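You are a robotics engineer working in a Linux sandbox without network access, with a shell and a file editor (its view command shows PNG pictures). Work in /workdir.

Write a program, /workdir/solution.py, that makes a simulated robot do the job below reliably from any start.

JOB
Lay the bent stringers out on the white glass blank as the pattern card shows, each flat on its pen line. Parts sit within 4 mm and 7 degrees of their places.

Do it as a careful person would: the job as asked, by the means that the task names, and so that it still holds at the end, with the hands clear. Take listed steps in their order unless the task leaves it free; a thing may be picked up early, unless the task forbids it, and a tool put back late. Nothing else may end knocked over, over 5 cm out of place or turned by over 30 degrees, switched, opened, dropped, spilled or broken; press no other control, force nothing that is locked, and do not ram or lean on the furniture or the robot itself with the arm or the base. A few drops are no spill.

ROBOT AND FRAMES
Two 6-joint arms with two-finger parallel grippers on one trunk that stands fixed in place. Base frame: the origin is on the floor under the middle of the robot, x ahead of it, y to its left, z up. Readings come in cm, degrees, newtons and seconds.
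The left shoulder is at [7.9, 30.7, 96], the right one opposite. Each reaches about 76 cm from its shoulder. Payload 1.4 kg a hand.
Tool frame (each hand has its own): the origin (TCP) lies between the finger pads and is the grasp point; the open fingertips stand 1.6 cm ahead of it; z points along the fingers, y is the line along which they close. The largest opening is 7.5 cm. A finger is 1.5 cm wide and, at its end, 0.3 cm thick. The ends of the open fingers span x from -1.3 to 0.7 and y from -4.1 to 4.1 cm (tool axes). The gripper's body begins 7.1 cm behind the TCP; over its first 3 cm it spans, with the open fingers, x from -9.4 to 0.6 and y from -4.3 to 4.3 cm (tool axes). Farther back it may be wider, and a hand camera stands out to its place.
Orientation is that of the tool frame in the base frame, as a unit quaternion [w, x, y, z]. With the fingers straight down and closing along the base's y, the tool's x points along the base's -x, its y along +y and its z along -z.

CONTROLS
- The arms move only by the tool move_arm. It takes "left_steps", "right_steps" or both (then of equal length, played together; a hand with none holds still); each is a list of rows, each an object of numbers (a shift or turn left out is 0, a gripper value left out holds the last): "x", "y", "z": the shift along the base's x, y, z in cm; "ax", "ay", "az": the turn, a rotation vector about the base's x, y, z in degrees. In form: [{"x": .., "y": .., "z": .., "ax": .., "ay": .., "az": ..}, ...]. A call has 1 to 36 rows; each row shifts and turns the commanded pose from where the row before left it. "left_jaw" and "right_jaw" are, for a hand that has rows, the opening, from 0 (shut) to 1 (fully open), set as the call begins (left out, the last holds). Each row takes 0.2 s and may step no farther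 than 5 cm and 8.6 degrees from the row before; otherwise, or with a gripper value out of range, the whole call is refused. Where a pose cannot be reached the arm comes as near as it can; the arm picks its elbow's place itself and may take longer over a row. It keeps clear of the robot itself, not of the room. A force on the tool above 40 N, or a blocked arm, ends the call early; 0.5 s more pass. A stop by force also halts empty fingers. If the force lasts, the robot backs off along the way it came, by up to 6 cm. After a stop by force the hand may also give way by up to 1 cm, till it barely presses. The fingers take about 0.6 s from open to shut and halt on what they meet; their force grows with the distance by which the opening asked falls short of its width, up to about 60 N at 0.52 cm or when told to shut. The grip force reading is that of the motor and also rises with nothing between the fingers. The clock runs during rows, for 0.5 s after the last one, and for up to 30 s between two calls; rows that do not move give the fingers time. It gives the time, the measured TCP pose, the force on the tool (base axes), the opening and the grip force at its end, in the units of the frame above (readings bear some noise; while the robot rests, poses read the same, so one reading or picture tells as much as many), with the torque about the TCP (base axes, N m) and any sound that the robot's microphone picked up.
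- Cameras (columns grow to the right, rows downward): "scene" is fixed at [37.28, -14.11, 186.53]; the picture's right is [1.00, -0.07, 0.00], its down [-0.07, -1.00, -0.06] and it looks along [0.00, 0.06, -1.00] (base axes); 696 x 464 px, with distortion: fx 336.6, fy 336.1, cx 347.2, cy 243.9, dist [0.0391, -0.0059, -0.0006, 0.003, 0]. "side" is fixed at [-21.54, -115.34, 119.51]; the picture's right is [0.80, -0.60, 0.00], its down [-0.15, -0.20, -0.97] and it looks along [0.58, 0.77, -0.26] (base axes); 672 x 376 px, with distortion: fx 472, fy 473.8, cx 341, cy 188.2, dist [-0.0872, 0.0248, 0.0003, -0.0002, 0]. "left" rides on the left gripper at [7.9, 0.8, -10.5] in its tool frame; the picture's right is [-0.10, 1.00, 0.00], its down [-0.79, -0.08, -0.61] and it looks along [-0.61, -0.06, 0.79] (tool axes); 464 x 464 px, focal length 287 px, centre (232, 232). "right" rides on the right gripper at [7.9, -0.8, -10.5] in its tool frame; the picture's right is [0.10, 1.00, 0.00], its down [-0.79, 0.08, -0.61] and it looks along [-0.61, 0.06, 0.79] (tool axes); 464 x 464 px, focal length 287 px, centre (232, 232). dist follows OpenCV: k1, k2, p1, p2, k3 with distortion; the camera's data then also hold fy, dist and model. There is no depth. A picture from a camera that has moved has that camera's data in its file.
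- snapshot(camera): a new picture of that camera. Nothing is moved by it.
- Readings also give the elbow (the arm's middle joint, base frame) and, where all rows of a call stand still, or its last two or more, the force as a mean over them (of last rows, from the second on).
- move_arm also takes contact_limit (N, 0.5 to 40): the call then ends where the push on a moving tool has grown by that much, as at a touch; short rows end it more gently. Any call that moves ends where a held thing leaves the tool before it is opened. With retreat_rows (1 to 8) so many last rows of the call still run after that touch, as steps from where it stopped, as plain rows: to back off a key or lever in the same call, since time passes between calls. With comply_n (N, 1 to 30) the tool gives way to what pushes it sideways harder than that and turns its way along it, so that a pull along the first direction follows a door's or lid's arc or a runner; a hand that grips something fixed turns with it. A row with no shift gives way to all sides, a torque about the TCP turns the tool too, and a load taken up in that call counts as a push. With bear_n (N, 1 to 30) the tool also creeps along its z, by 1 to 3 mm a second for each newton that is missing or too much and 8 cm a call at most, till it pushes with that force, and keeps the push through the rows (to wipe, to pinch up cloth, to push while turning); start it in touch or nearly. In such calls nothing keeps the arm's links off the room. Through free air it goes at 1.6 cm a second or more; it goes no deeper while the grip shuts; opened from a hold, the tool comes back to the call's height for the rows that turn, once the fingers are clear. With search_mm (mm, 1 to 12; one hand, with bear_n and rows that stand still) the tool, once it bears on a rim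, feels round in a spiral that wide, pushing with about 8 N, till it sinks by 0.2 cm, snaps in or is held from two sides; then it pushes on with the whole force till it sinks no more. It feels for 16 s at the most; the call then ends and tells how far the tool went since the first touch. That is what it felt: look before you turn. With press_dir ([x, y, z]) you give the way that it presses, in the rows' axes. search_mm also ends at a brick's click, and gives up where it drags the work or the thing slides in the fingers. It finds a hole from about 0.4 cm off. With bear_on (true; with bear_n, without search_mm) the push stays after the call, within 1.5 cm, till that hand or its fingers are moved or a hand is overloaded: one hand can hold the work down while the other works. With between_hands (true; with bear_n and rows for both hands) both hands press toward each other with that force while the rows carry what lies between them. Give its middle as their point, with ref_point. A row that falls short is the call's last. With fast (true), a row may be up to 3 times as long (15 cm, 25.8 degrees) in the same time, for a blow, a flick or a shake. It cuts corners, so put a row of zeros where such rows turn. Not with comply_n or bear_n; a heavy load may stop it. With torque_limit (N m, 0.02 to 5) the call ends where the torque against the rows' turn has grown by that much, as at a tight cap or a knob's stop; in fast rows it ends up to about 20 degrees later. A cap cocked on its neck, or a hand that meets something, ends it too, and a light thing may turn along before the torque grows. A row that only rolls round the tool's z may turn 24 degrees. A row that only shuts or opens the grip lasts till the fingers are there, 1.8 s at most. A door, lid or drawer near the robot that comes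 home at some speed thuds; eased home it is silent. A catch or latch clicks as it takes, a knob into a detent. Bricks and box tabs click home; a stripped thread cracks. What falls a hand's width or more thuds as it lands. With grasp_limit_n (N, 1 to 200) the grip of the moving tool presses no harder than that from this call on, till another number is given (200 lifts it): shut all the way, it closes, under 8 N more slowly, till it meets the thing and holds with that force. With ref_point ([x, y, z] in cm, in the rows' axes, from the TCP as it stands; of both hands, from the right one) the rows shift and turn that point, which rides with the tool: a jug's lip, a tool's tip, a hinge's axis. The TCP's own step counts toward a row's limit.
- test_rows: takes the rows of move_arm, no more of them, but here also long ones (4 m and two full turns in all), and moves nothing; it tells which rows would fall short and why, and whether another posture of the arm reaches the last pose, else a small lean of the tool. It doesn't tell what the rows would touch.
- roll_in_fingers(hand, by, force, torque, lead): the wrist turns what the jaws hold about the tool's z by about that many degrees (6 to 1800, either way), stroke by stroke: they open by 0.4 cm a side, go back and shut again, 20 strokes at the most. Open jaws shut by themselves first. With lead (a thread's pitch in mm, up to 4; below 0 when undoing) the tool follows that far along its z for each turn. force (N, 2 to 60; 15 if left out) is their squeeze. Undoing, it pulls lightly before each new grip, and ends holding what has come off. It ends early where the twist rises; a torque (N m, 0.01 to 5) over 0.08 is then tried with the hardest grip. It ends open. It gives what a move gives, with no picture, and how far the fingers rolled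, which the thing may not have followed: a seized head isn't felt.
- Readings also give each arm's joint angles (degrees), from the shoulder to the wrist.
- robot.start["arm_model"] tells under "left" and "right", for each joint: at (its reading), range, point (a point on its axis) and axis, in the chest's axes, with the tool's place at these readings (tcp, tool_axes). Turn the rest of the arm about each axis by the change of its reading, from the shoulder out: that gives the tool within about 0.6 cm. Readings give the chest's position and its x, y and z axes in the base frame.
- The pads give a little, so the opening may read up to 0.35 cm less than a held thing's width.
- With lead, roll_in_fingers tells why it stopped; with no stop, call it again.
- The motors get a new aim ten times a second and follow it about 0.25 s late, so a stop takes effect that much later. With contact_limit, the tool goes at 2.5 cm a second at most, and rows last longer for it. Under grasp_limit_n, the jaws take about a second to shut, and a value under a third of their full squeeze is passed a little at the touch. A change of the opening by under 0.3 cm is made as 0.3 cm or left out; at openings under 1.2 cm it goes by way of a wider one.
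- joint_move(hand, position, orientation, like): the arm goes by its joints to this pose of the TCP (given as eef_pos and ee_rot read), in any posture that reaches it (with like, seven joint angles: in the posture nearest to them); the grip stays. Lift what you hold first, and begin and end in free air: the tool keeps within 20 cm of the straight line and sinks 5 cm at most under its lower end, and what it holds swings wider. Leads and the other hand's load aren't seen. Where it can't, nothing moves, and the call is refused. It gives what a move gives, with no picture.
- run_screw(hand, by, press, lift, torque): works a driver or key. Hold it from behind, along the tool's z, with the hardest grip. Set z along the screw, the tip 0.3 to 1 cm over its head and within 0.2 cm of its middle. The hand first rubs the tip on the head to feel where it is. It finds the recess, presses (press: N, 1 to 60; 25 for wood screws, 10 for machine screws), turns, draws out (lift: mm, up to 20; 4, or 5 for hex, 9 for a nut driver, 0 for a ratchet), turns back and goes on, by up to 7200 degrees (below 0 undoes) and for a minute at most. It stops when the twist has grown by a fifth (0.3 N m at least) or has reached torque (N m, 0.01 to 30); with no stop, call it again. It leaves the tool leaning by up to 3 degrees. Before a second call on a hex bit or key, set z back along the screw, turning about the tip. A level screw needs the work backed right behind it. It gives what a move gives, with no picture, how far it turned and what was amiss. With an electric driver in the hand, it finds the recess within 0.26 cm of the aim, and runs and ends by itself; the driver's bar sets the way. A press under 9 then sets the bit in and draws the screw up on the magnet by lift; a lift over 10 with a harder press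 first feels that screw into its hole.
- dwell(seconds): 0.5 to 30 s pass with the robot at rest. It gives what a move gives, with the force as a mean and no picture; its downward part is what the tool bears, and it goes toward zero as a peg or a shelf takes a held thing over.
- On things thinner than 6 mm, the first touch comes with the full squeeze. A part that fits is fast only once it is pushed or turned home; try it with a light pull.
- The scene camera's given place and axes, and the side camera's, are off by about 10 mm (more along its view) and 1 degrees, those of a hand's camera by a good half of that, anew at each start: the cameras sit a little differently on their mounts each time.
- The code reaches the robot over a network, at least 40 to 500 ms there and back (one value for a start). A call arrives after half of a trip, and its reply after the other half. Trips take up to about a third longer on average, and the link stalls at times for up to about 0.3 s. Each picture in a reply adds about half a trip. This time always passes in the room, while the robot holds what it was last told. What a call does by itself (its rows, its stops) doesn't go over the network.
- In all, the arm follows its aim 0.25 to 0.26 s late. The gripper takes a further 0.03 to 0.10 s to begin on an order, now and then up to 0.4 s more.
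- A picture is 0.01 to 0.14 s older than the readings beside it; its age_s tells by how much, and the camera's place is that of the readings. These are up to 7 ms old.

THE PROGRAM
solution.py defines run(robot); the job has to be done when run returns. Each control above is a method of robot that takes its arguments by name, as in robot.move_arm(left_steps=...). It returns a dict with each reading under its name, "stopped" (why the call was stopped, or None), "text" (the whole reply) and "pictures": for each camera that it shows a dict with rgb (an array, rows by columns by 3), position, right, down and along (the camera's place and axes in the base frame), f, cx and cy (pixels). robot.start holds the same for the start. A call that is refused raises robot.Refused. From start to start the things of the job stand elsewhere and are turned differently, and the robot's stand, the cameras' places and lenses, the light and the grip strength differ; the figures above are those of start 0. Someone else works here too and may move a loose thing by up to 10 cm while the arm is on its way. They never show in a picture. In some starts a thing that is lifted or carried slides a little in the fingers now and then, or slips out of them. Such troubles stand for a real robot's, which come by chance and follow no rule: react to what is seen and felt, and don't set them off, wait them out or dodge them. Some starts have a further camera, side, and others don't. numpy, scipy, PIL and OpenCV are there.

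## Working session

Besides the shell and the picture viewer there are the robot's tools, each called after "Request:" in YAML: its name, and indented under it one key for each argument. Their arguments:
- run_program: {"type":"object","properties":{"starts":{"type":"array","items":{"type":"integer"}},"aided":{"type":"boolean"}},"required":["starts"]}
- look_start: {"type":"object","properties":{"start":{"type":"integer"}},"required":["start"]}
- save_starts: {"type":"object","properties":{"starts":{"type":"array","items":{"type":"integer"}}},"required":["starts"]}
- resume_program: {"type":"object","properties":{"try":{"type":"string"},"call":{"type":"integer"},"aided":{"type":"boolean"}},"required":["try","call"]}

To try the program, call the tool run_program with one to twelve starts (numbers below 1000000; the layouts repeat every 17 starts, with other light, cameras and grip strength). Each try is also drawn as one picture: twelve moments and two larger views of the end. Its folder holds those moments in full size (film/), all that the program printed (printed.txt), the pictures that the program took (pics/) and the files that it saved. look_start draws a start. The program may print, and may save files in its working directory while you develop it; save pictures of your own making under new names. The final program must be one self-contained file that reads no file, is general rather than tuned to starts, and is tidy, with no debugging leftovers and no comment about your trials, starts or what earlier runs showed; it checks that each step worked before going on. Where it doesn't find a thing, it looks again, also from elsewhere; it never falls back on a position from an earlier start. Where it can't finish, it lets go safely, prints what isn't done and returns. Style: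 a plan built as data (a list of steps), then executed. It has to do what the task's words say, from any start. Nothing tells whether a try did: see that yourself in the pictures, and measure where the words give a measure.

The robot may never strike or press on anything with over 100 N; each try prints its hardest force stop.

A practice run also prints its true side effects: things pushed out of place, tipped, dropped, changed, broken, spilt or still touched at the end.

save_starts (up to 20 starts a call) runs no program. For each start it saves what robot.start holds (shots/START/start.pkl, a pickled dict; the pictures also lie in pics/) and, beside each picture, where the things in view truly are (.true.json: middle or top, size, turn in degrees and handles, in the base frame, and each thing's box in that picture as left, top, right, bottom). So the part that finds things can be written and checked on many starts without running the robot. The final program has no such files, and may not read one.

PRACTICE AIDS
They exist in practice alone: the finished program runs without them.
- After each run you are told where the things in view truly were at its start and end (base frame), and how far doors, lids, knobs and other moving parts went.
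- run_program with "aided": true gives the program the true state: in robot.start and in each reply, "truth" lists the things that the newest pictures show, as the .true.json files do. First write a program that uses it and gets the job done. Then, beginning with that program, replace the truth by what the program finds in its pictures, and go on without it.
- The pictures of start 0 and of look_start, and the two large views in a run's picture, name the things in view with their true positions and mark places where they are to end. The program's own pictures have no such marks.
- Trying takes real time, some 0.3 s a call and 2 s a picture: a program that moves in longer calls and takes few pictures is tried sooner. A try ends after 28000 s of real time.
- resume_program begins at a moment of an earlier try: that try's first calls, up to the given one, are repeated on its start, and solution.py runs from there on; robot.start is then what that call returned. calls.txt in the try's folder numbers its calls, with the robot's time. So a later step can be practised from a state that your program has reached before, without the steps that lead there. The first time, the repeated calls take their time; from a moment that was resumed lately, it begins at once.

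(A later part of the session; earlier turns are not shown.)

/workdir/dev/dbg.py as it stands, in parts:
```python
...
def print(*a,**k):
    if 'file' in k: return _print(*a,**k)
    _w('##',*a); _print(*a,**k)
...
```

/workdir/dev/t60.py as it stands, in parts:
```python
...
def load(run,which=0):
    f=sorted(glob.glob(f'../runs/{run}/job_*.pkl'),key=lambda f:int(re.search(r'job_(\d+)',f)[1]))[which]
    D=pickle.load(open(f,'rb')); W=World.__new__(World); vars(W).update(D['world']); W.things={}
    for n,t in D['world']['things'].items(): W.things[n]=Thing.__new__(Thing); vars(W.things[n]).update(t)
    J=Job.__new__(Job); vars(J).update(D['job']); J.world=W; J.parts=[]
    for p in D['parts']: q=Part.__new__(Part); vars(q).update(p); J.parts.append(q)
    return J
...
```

```bash
cd /workdir/runs; for s in 86 94 96; do echo == $s; ls 035_start$s; cat 035_start$s/printed.txt; tail -3 035_start$s/calls.txt; done; free -g; cat /sys/fs/cgroup/memory.max /sys/fs/cgroup/memory.peak /sys/fs/cgroup/memory.events 2>/dev/null; dmesg 2>/dev/null | tail -5; df -h /workdir /tmp; du -sh /workdir/runs /tmp/rp
```

```text
== 86
pics
printed.txt
solution.py
== 94
calls.txt
film
film.png
pics
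printed.txt
solution.py
62 120.8 s snapshot
63 123.6 s move_arm
64 123.7 s snapshot
== 96
calls.txt
film
film.png
pics
printed.txt
solution.py
62 131.9 s snapshot
63 134.6 s move_arm
64 134.9 s snapshot
               total        used        free      shared  buff/cache   available
Mem:               3           0           3           0           0           3
Swap:              0           0           0
Filesystem      Size  Used Avail Use% Mounted on
/dev/vda        252G  9.0G   73G  12% /
/dev/vda        252G  9.0G   73G  12% /
6.1G	/workdir/runs
350M	/tmp/rp
```

View /workdir/runs/035_start87/film.png

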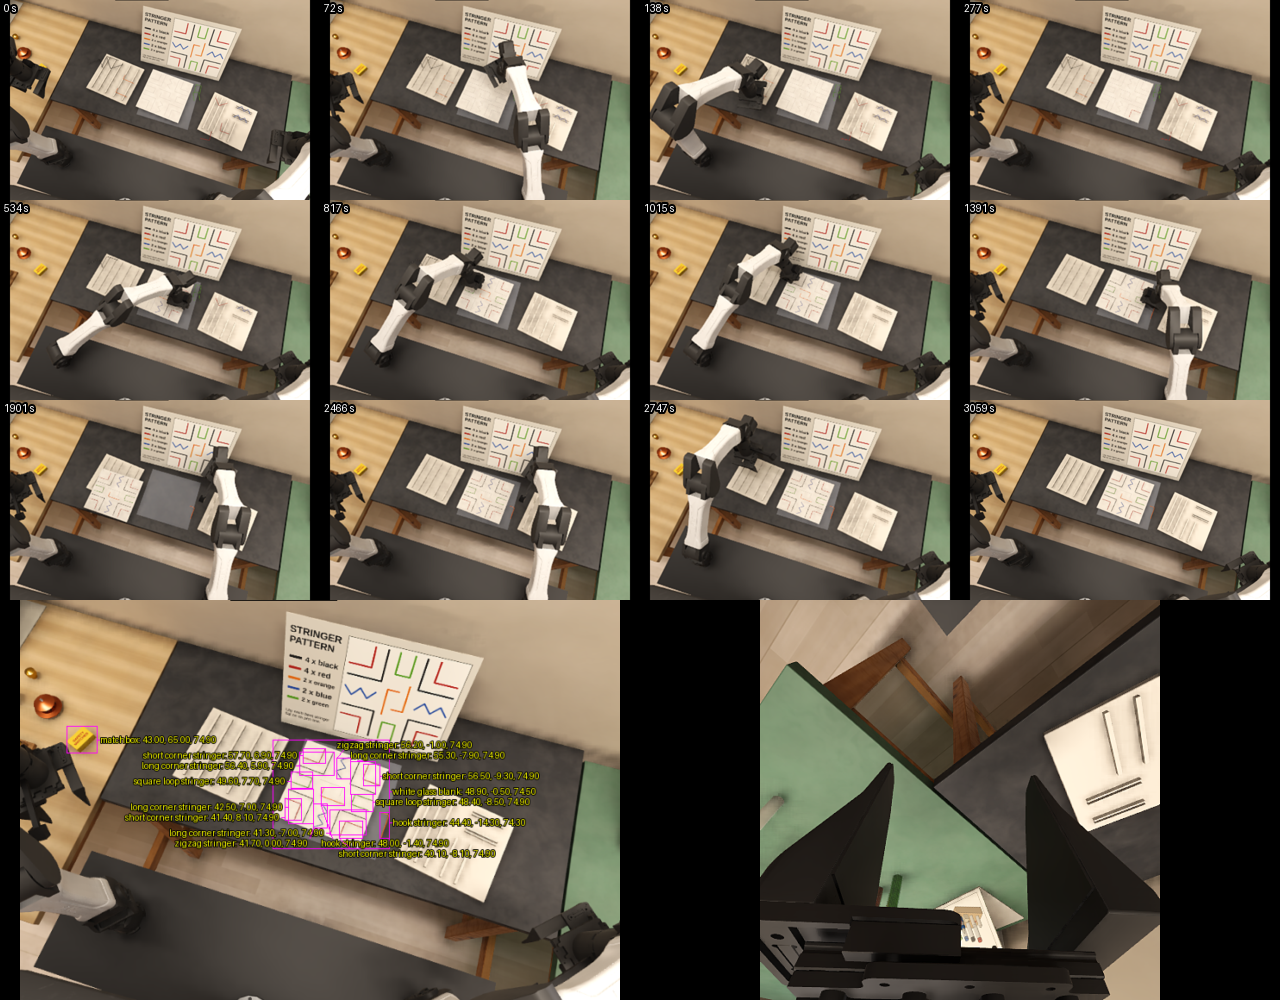

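View /workdir/runs/035_start95/film.png

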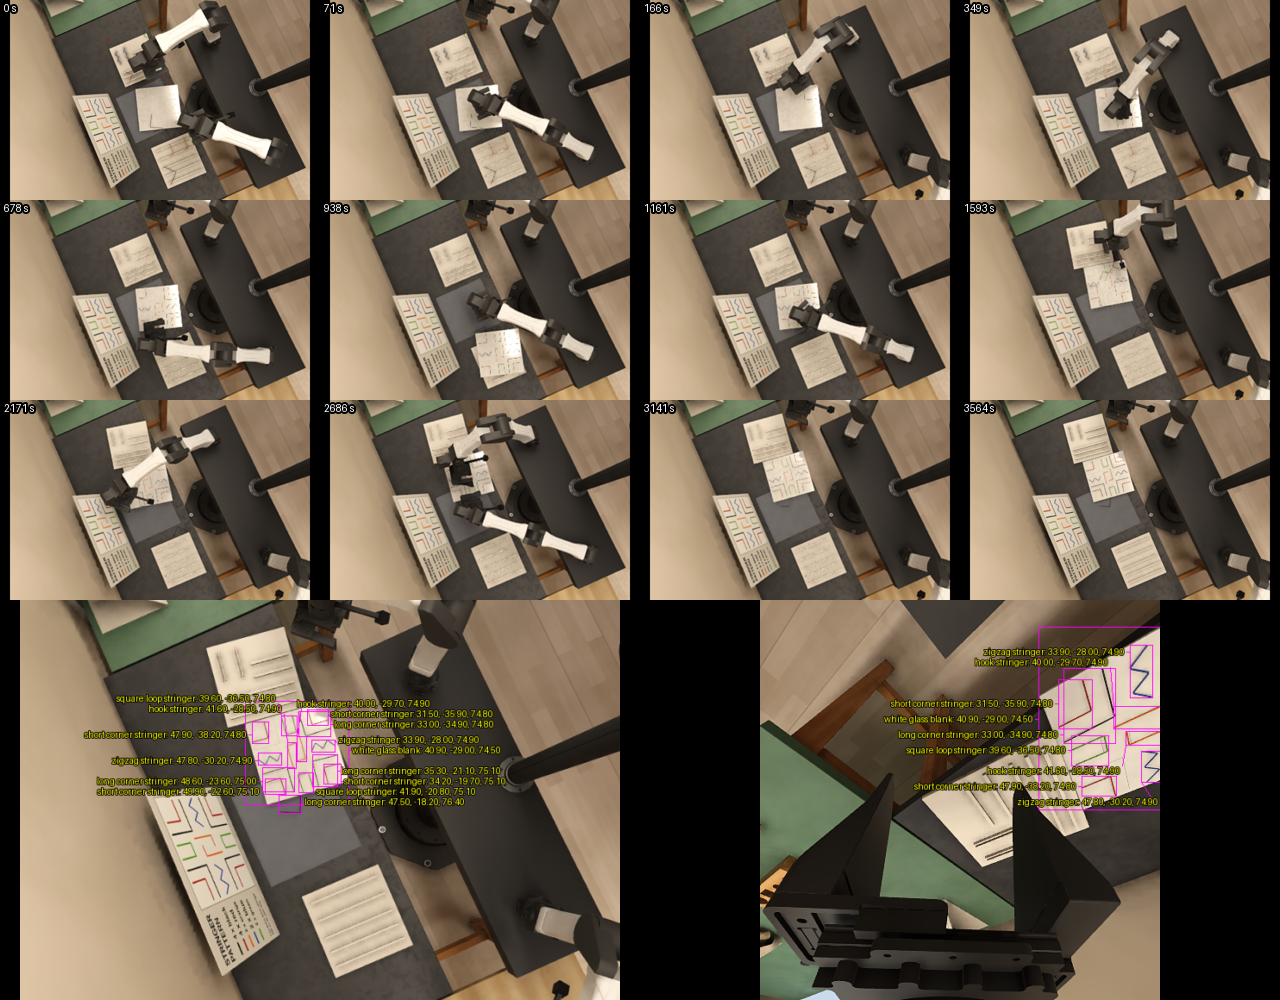

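```bash
cd /workdir/dev; cat > ms.py <<'E'
"""ms.py RUN cols size n1 n2 ... (or a-b ranges, optional :step) -> m.png"""
import sys,glob,os,cv2,numpy as np
run,cols,s=sys.argv[1],int(sys.argv[2]),int(sys.argv[3])
F={int(os.path.basename(f).split('_')[0]):f for f in glob.glob(f'/workdir/runs/{run}/pics/*.png') if 'left' in f or 'right' in f}
N=[]
for a in sys.argv[4:]:
    a,_,st=a.partition(':'); lo,_,hi=a.partition('-'); N+=[n for n in sorted(F) if int(lo)<=n<=int(hi or lo)][::int(st or 1)]
ims=[]
for n in N:
    im=cv2.resize(cv2.imread(F[n]),(s,s),interpolation=cv2.INTER_AREA); cv2.putText(im,os.path.basename(F[n])[:-4],(4,s-8),0,.5,(255,0,255),2); ims.append(im)
ims+=[ims[0]*0]*(-len(ims)%cols); cv2.imwrite('m.png',np.vstack([np.hstack(ims[i:i+cols]) for i in range(0,len(ims),cols)])); print(len(N))
E
cd ../runs; for r in 035_start87 035_start95; do ls $r/pics | grep png | sed 's/.png//; s/_left/L/; s/_right/R/' | sort -n | tail -n +36 | tr '\n' ' ' | cut -c1-1500; echo; done
```

```text
088R 102R 109R 114R 117R 129R 135R 139R 143R 148R 152L 163L 167L 172L 174L 185L 190L 194L 199L 203L 209L 212R 222R 225R 231R 233R 243R 248R 254R 257L 268L 273L 278L 283L 287R 296R 299R 304R 309R 311R 321R 326R 328R 334R 336R 345R 349R 354R 356R 368R 373R 378R 382L 391L 396L 400L 405L 409L 414L 416L 426L 429L 434L 436L 447L 451L 455L 460L 462L 464L 466L 469L 471L 482L 487L 491L 497L 499L 510L 514L 518L 523L 528L 530L 539L 543L 548L 551L 553L 555L 557L 559L 561L 563L 565L 567L 569L 571L 573L 576L 578L 580L 583R 585R 587R 589R 591R 593R 595R 597R 599R 602R 604R 606R 608R 610R 612R 614R 624R 627R 632R 634R 646R 649R 655R 658L 660L 662L 664L 666L 678L 684L 688L 693L 698L 699R 732R 734R 736R 739L 741L 744L 746L 748L 750L 752L 755R 757R 759R 761R 764L 774L 777L 782L 784L 793L 796L 801L 803L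 805L 807L 809L 811L 813L 816L 818L 820L 822L 824L 826L 828L 830L 832L 835R 837R 839R 841R 843R 845R 847R 849R 851R 853R 856R 858R 860R 862R 864R 869L 870R 907L 909L 911L 914R 916R 918R 920R 922R 924R 928L 930L 932L 935R 937R 939R 941R 943R 945R 947R 949R 951R 953R 956R 958R 960R 962R 964R 966R 968R 970R 972R 975L 977L 979L 981L 983L 985L 987L 989L 991L 993L 995L 997L 999L 1001L 1004L 1007R 1009R 1011R 1013R 1015R 1017R 1019R 1021R 1023R 1025R 1027R 1029R 1031R 1033R 1036R 1038R 1040R 1042R 1044R 1047L 1049L 1051L 1053L 1055L 1057L 1059L 1061L 1063L 1065L 1067L 1069L 1071L 1073L 1075L 1079R 1081R 1083R 1085R 1087R 1089R 1091R 1093R 1095R 1097R 1099R 1101R 1103R 1105R 1107R 1109R 1111R 1113R 1115R 

085R 096R 102R 108R 111R 121R 125R 129R 135R 138R 148R 154R 159R 162R 172R 177R 182R 185R 195R 200R 205R 208R 218R 224R 227R 232R 235R 244R 250R 255R 257R 267R 270R 276R 278R 288R 293R 297R 300R 305R 309L 318L 324L 329L 331L 341L 346L 351L 355R 364R 367R 370R 376R 379L 381L 383L 385L 388L 390L 392L 394L 400L 401R 433R 435R 438R 441L 443L 445L 447L 449L 452L 454L 457R 459R 461R 463R 465R 475R 478R 483R 485R 487R 489R 491R 494R 496R 498R 500R 502R 504R 506R 508R 510R 512R 514R 518L 520L 522L 524L 526L 528L 530L 532L 534L 536L 538L 540L 542L 545L 547L 552L 553R 587L 589L 591L 594R 596R 598R 600R 602R 604R 607L 610L 612L 615R 624R 629R 633R 638R 641R 650R 662R 664R 666R 668R 670R 673R 675R 678L 680L 682L 685R 687R 689R 691R 693R 696R 698R 700R 702R 704R 706R 708R 710R 712R 714R 716R 718R 720R 723R 725R 727R 729R 731R 740R 745R 750R 752R 763R 766R 771R 773R 784R 789R 793R 795R 800R 802R 804R 806R 808R 810R 813R 824R 829R 832R 837R 839R 850R 852R 854R 856R 858R 868R 873R 878R 880R 889R 893R 895R 900R 902R 904R 906R 908R 910R 920R 925R 930R 932R 941R 944R 949R 951R 960R 963R 968R 971R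 973R 975R 977R 979R 988R 993R 998R 1000R 1002R 1004R 1006R 1008R 1017R 1022R 1027R 1029R 1038R 1040R 1042R 1044R 1046R 1056R 1061R 1066R 1068R 1079R 1083R 1088R 1090R 1099R 1103R 1108R 1110R 1112R 1114R 1116R 1118R 1120R 1122R 1124R 1126R 1128R 1130R 1132R 1134R 1136R 1139R 1142L 1144L 1146L 1148L 1150L 1152L 1154L 1156L 1158L 1160L 1162L 1164L 1166L 1168L 1170L 1173R 1184R 1189R 1192R 1197R 1202L 1203
```

```bash
cd /workdir/dev; python3 ms.py 035_start87 6 310 88-257
```

```text
30
```

View /workdir/dev/m.png

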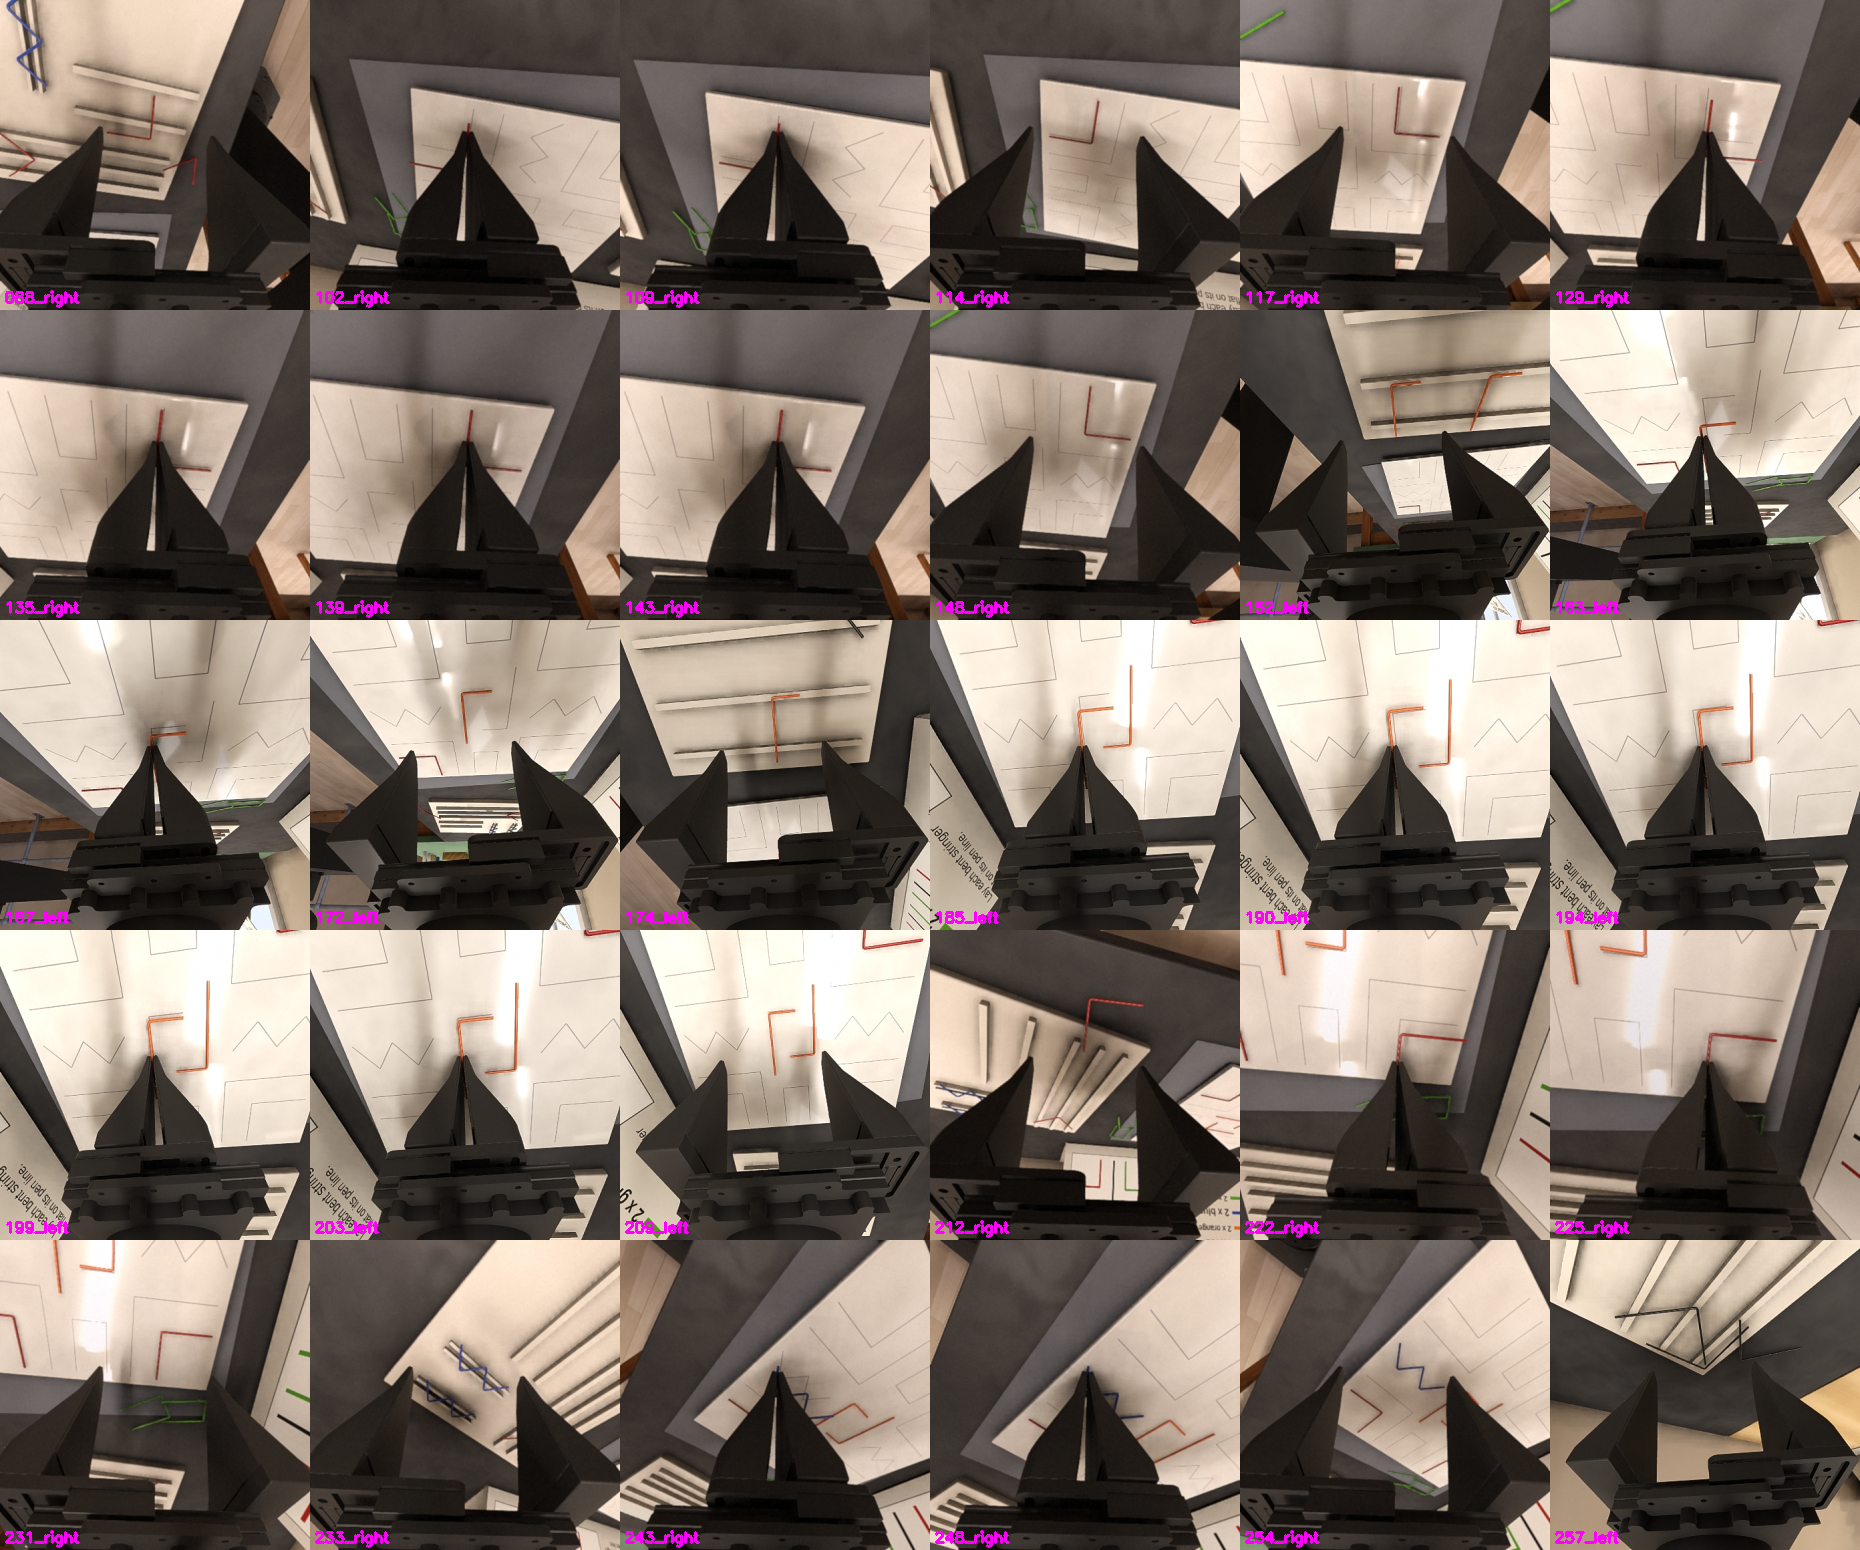

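```bash
cd /workdir/dev; python3 ms.py 035_start87 7 265 409 414 416 434 436 460 462 469 471 482 497 499 510 528 530 539 548 612 614 624 632 634 646 655 658 666 678 693 698 764 774 782 784 793 801
```

```text
35
```

View /workdir/dev/m.png

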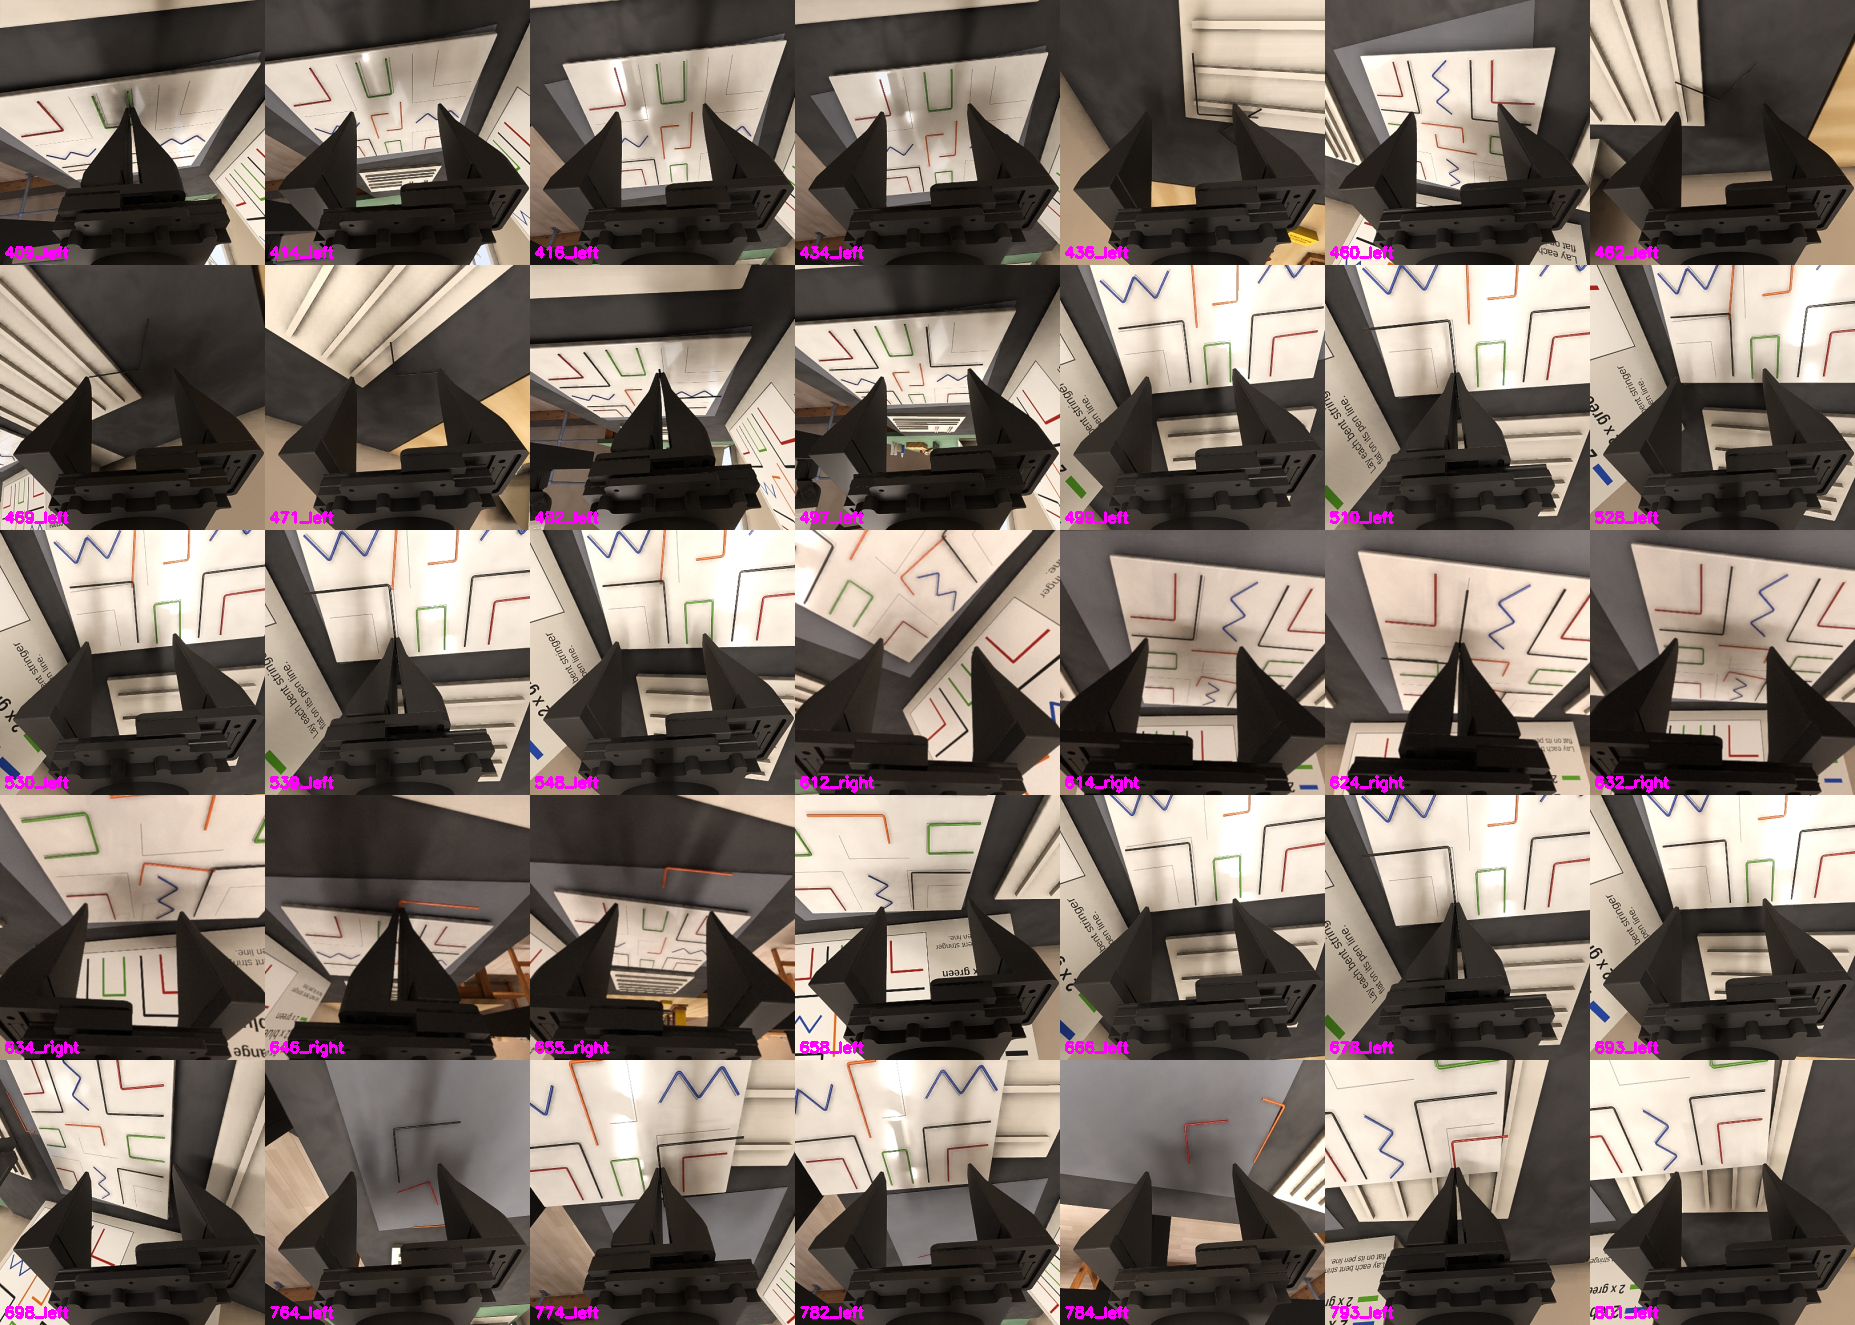

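```bash
cd /workdir/dev; python3 ms.py 035_start87 3 600 499 510 514 518 523 528; python3 - <<'E'
import json,numpy as np
for n in (499,510,514,518,523,528):
    d=json.load(open(f'/workdir/runs/035_start87/pics/{n}_left.json')); print(n,d['position'],d['along'],d['right'])
E
grep -n "" ../runs/035_start87/calls.txt | sed -n '455,490p' | cut -d: -f2- | tr '\n' ';'
```

```text
6
499 [52.56, 1.37, 92.01] [0.0752, 0.5, -0.8628] [-0.9838, 0.1787, 0.0178]
510 [53.05, 1.42, 90.24] [0.0726, 0.5039, -0.8608] [-0.9868, 0.1614, 0.0113]
514 [49.77, 1.51, 87.0] [0.3018, 0.5005, -0.8114] [-0.9525, 0.1939, -0.2348]
518 [50.36, 1.67, 87.35] [0.242, 0.49, -0.8375] [-0.9678, 0.1839, -0.172]
523 [50.54, 1.64, 87.45] [0.2492, 0.4875, -0.8368] [-0.9665, 0.1803, -0.1827]
528 [50.32, 1.61, 91.87] [0.2788, 0.4926, -0.8244] [-0.9594, 0.1808, -0.2164]
455 1052.5 s snapshot;456 1055.7 s move_arm;457 1057.3 s move_arm;458 1059.0 s move_arm;459 1059.7 s snapshot;460 1062.3 s move_arm;461 1064.0 s move_arm;462 1065.6 s move_arm;463 1066.2 s snapshot;464 1069.0 s move_arm;465 1070.7 s move_arm;466 1072.3 s move_arm;467 1073.1 s snapshot;468 1076.0 s move_arm;469 1077.9 s move_arm;470 1079.7 s move_arm;471 1081.7 s move_arm;472 1082.6 s snapshot;473 1086.3 s move_arm;474 1087.0 s snapshot;475 1089.9 s move_arm;476 1091.9 s move_arm;477 1093.5 s move_arm;478 1095.5 s move_arm;479 1097.8 s move_arm;480 1100.4 s move_arm;481 1102.2 s move_arm;482 1104.9 s move_arm;483 1105.7 s snapshot;484 1108.5 s move_arm;485 1110.1 s move_arm;486 1112.7 s move_arm;487 1113.5 s snapshot;488 1115.9 s move_arm;489 1117.8 s move_arm;490 1119.5 s move_arm;
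```

View /workdir/dev/m.png

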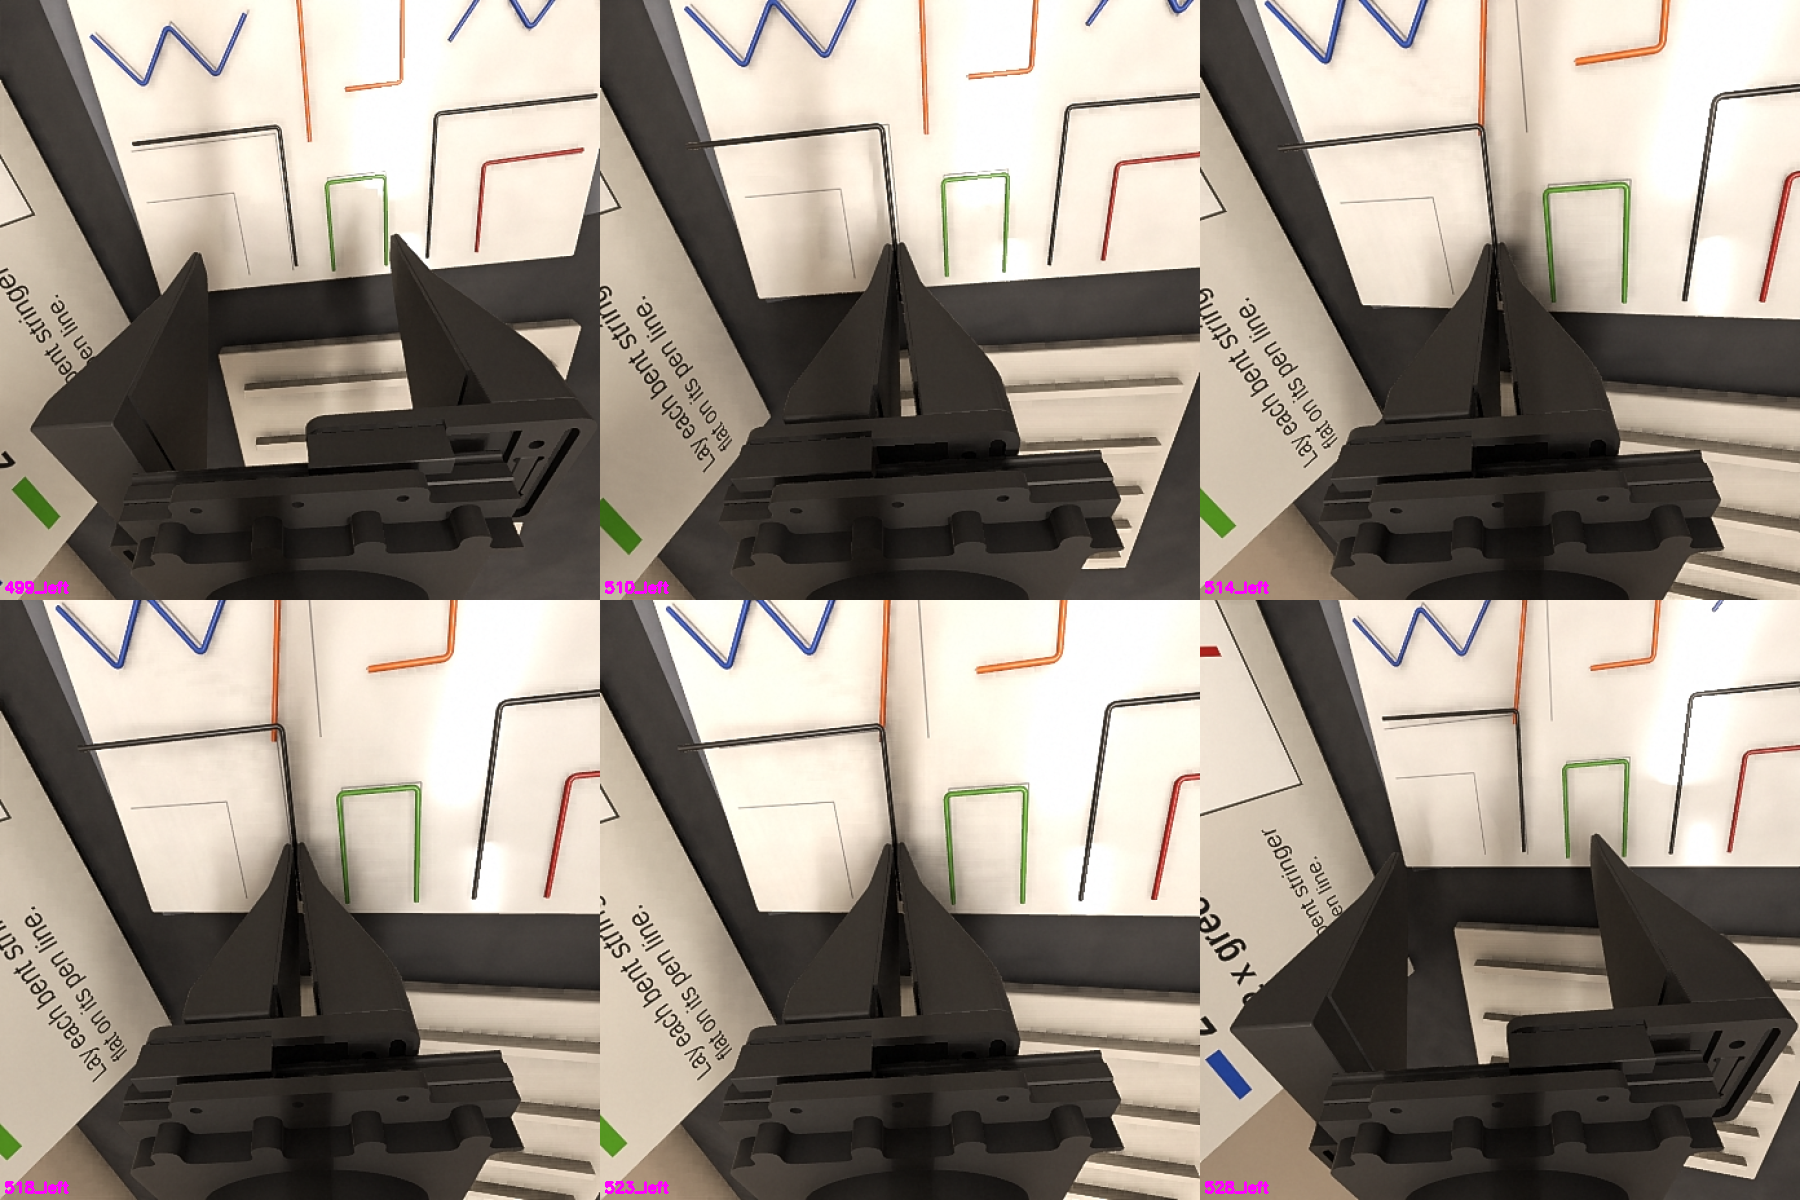

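```bash
cd /workdir/dev; python3 ms.py 035_start95 7 265 364 367 370 376 379 400 401 433 438 441 445 452 457 463 465 475 478 483 485 491 494 498 552 553 587 594 600 604 615 624 638 641 650 662 664
```

```text
35
```

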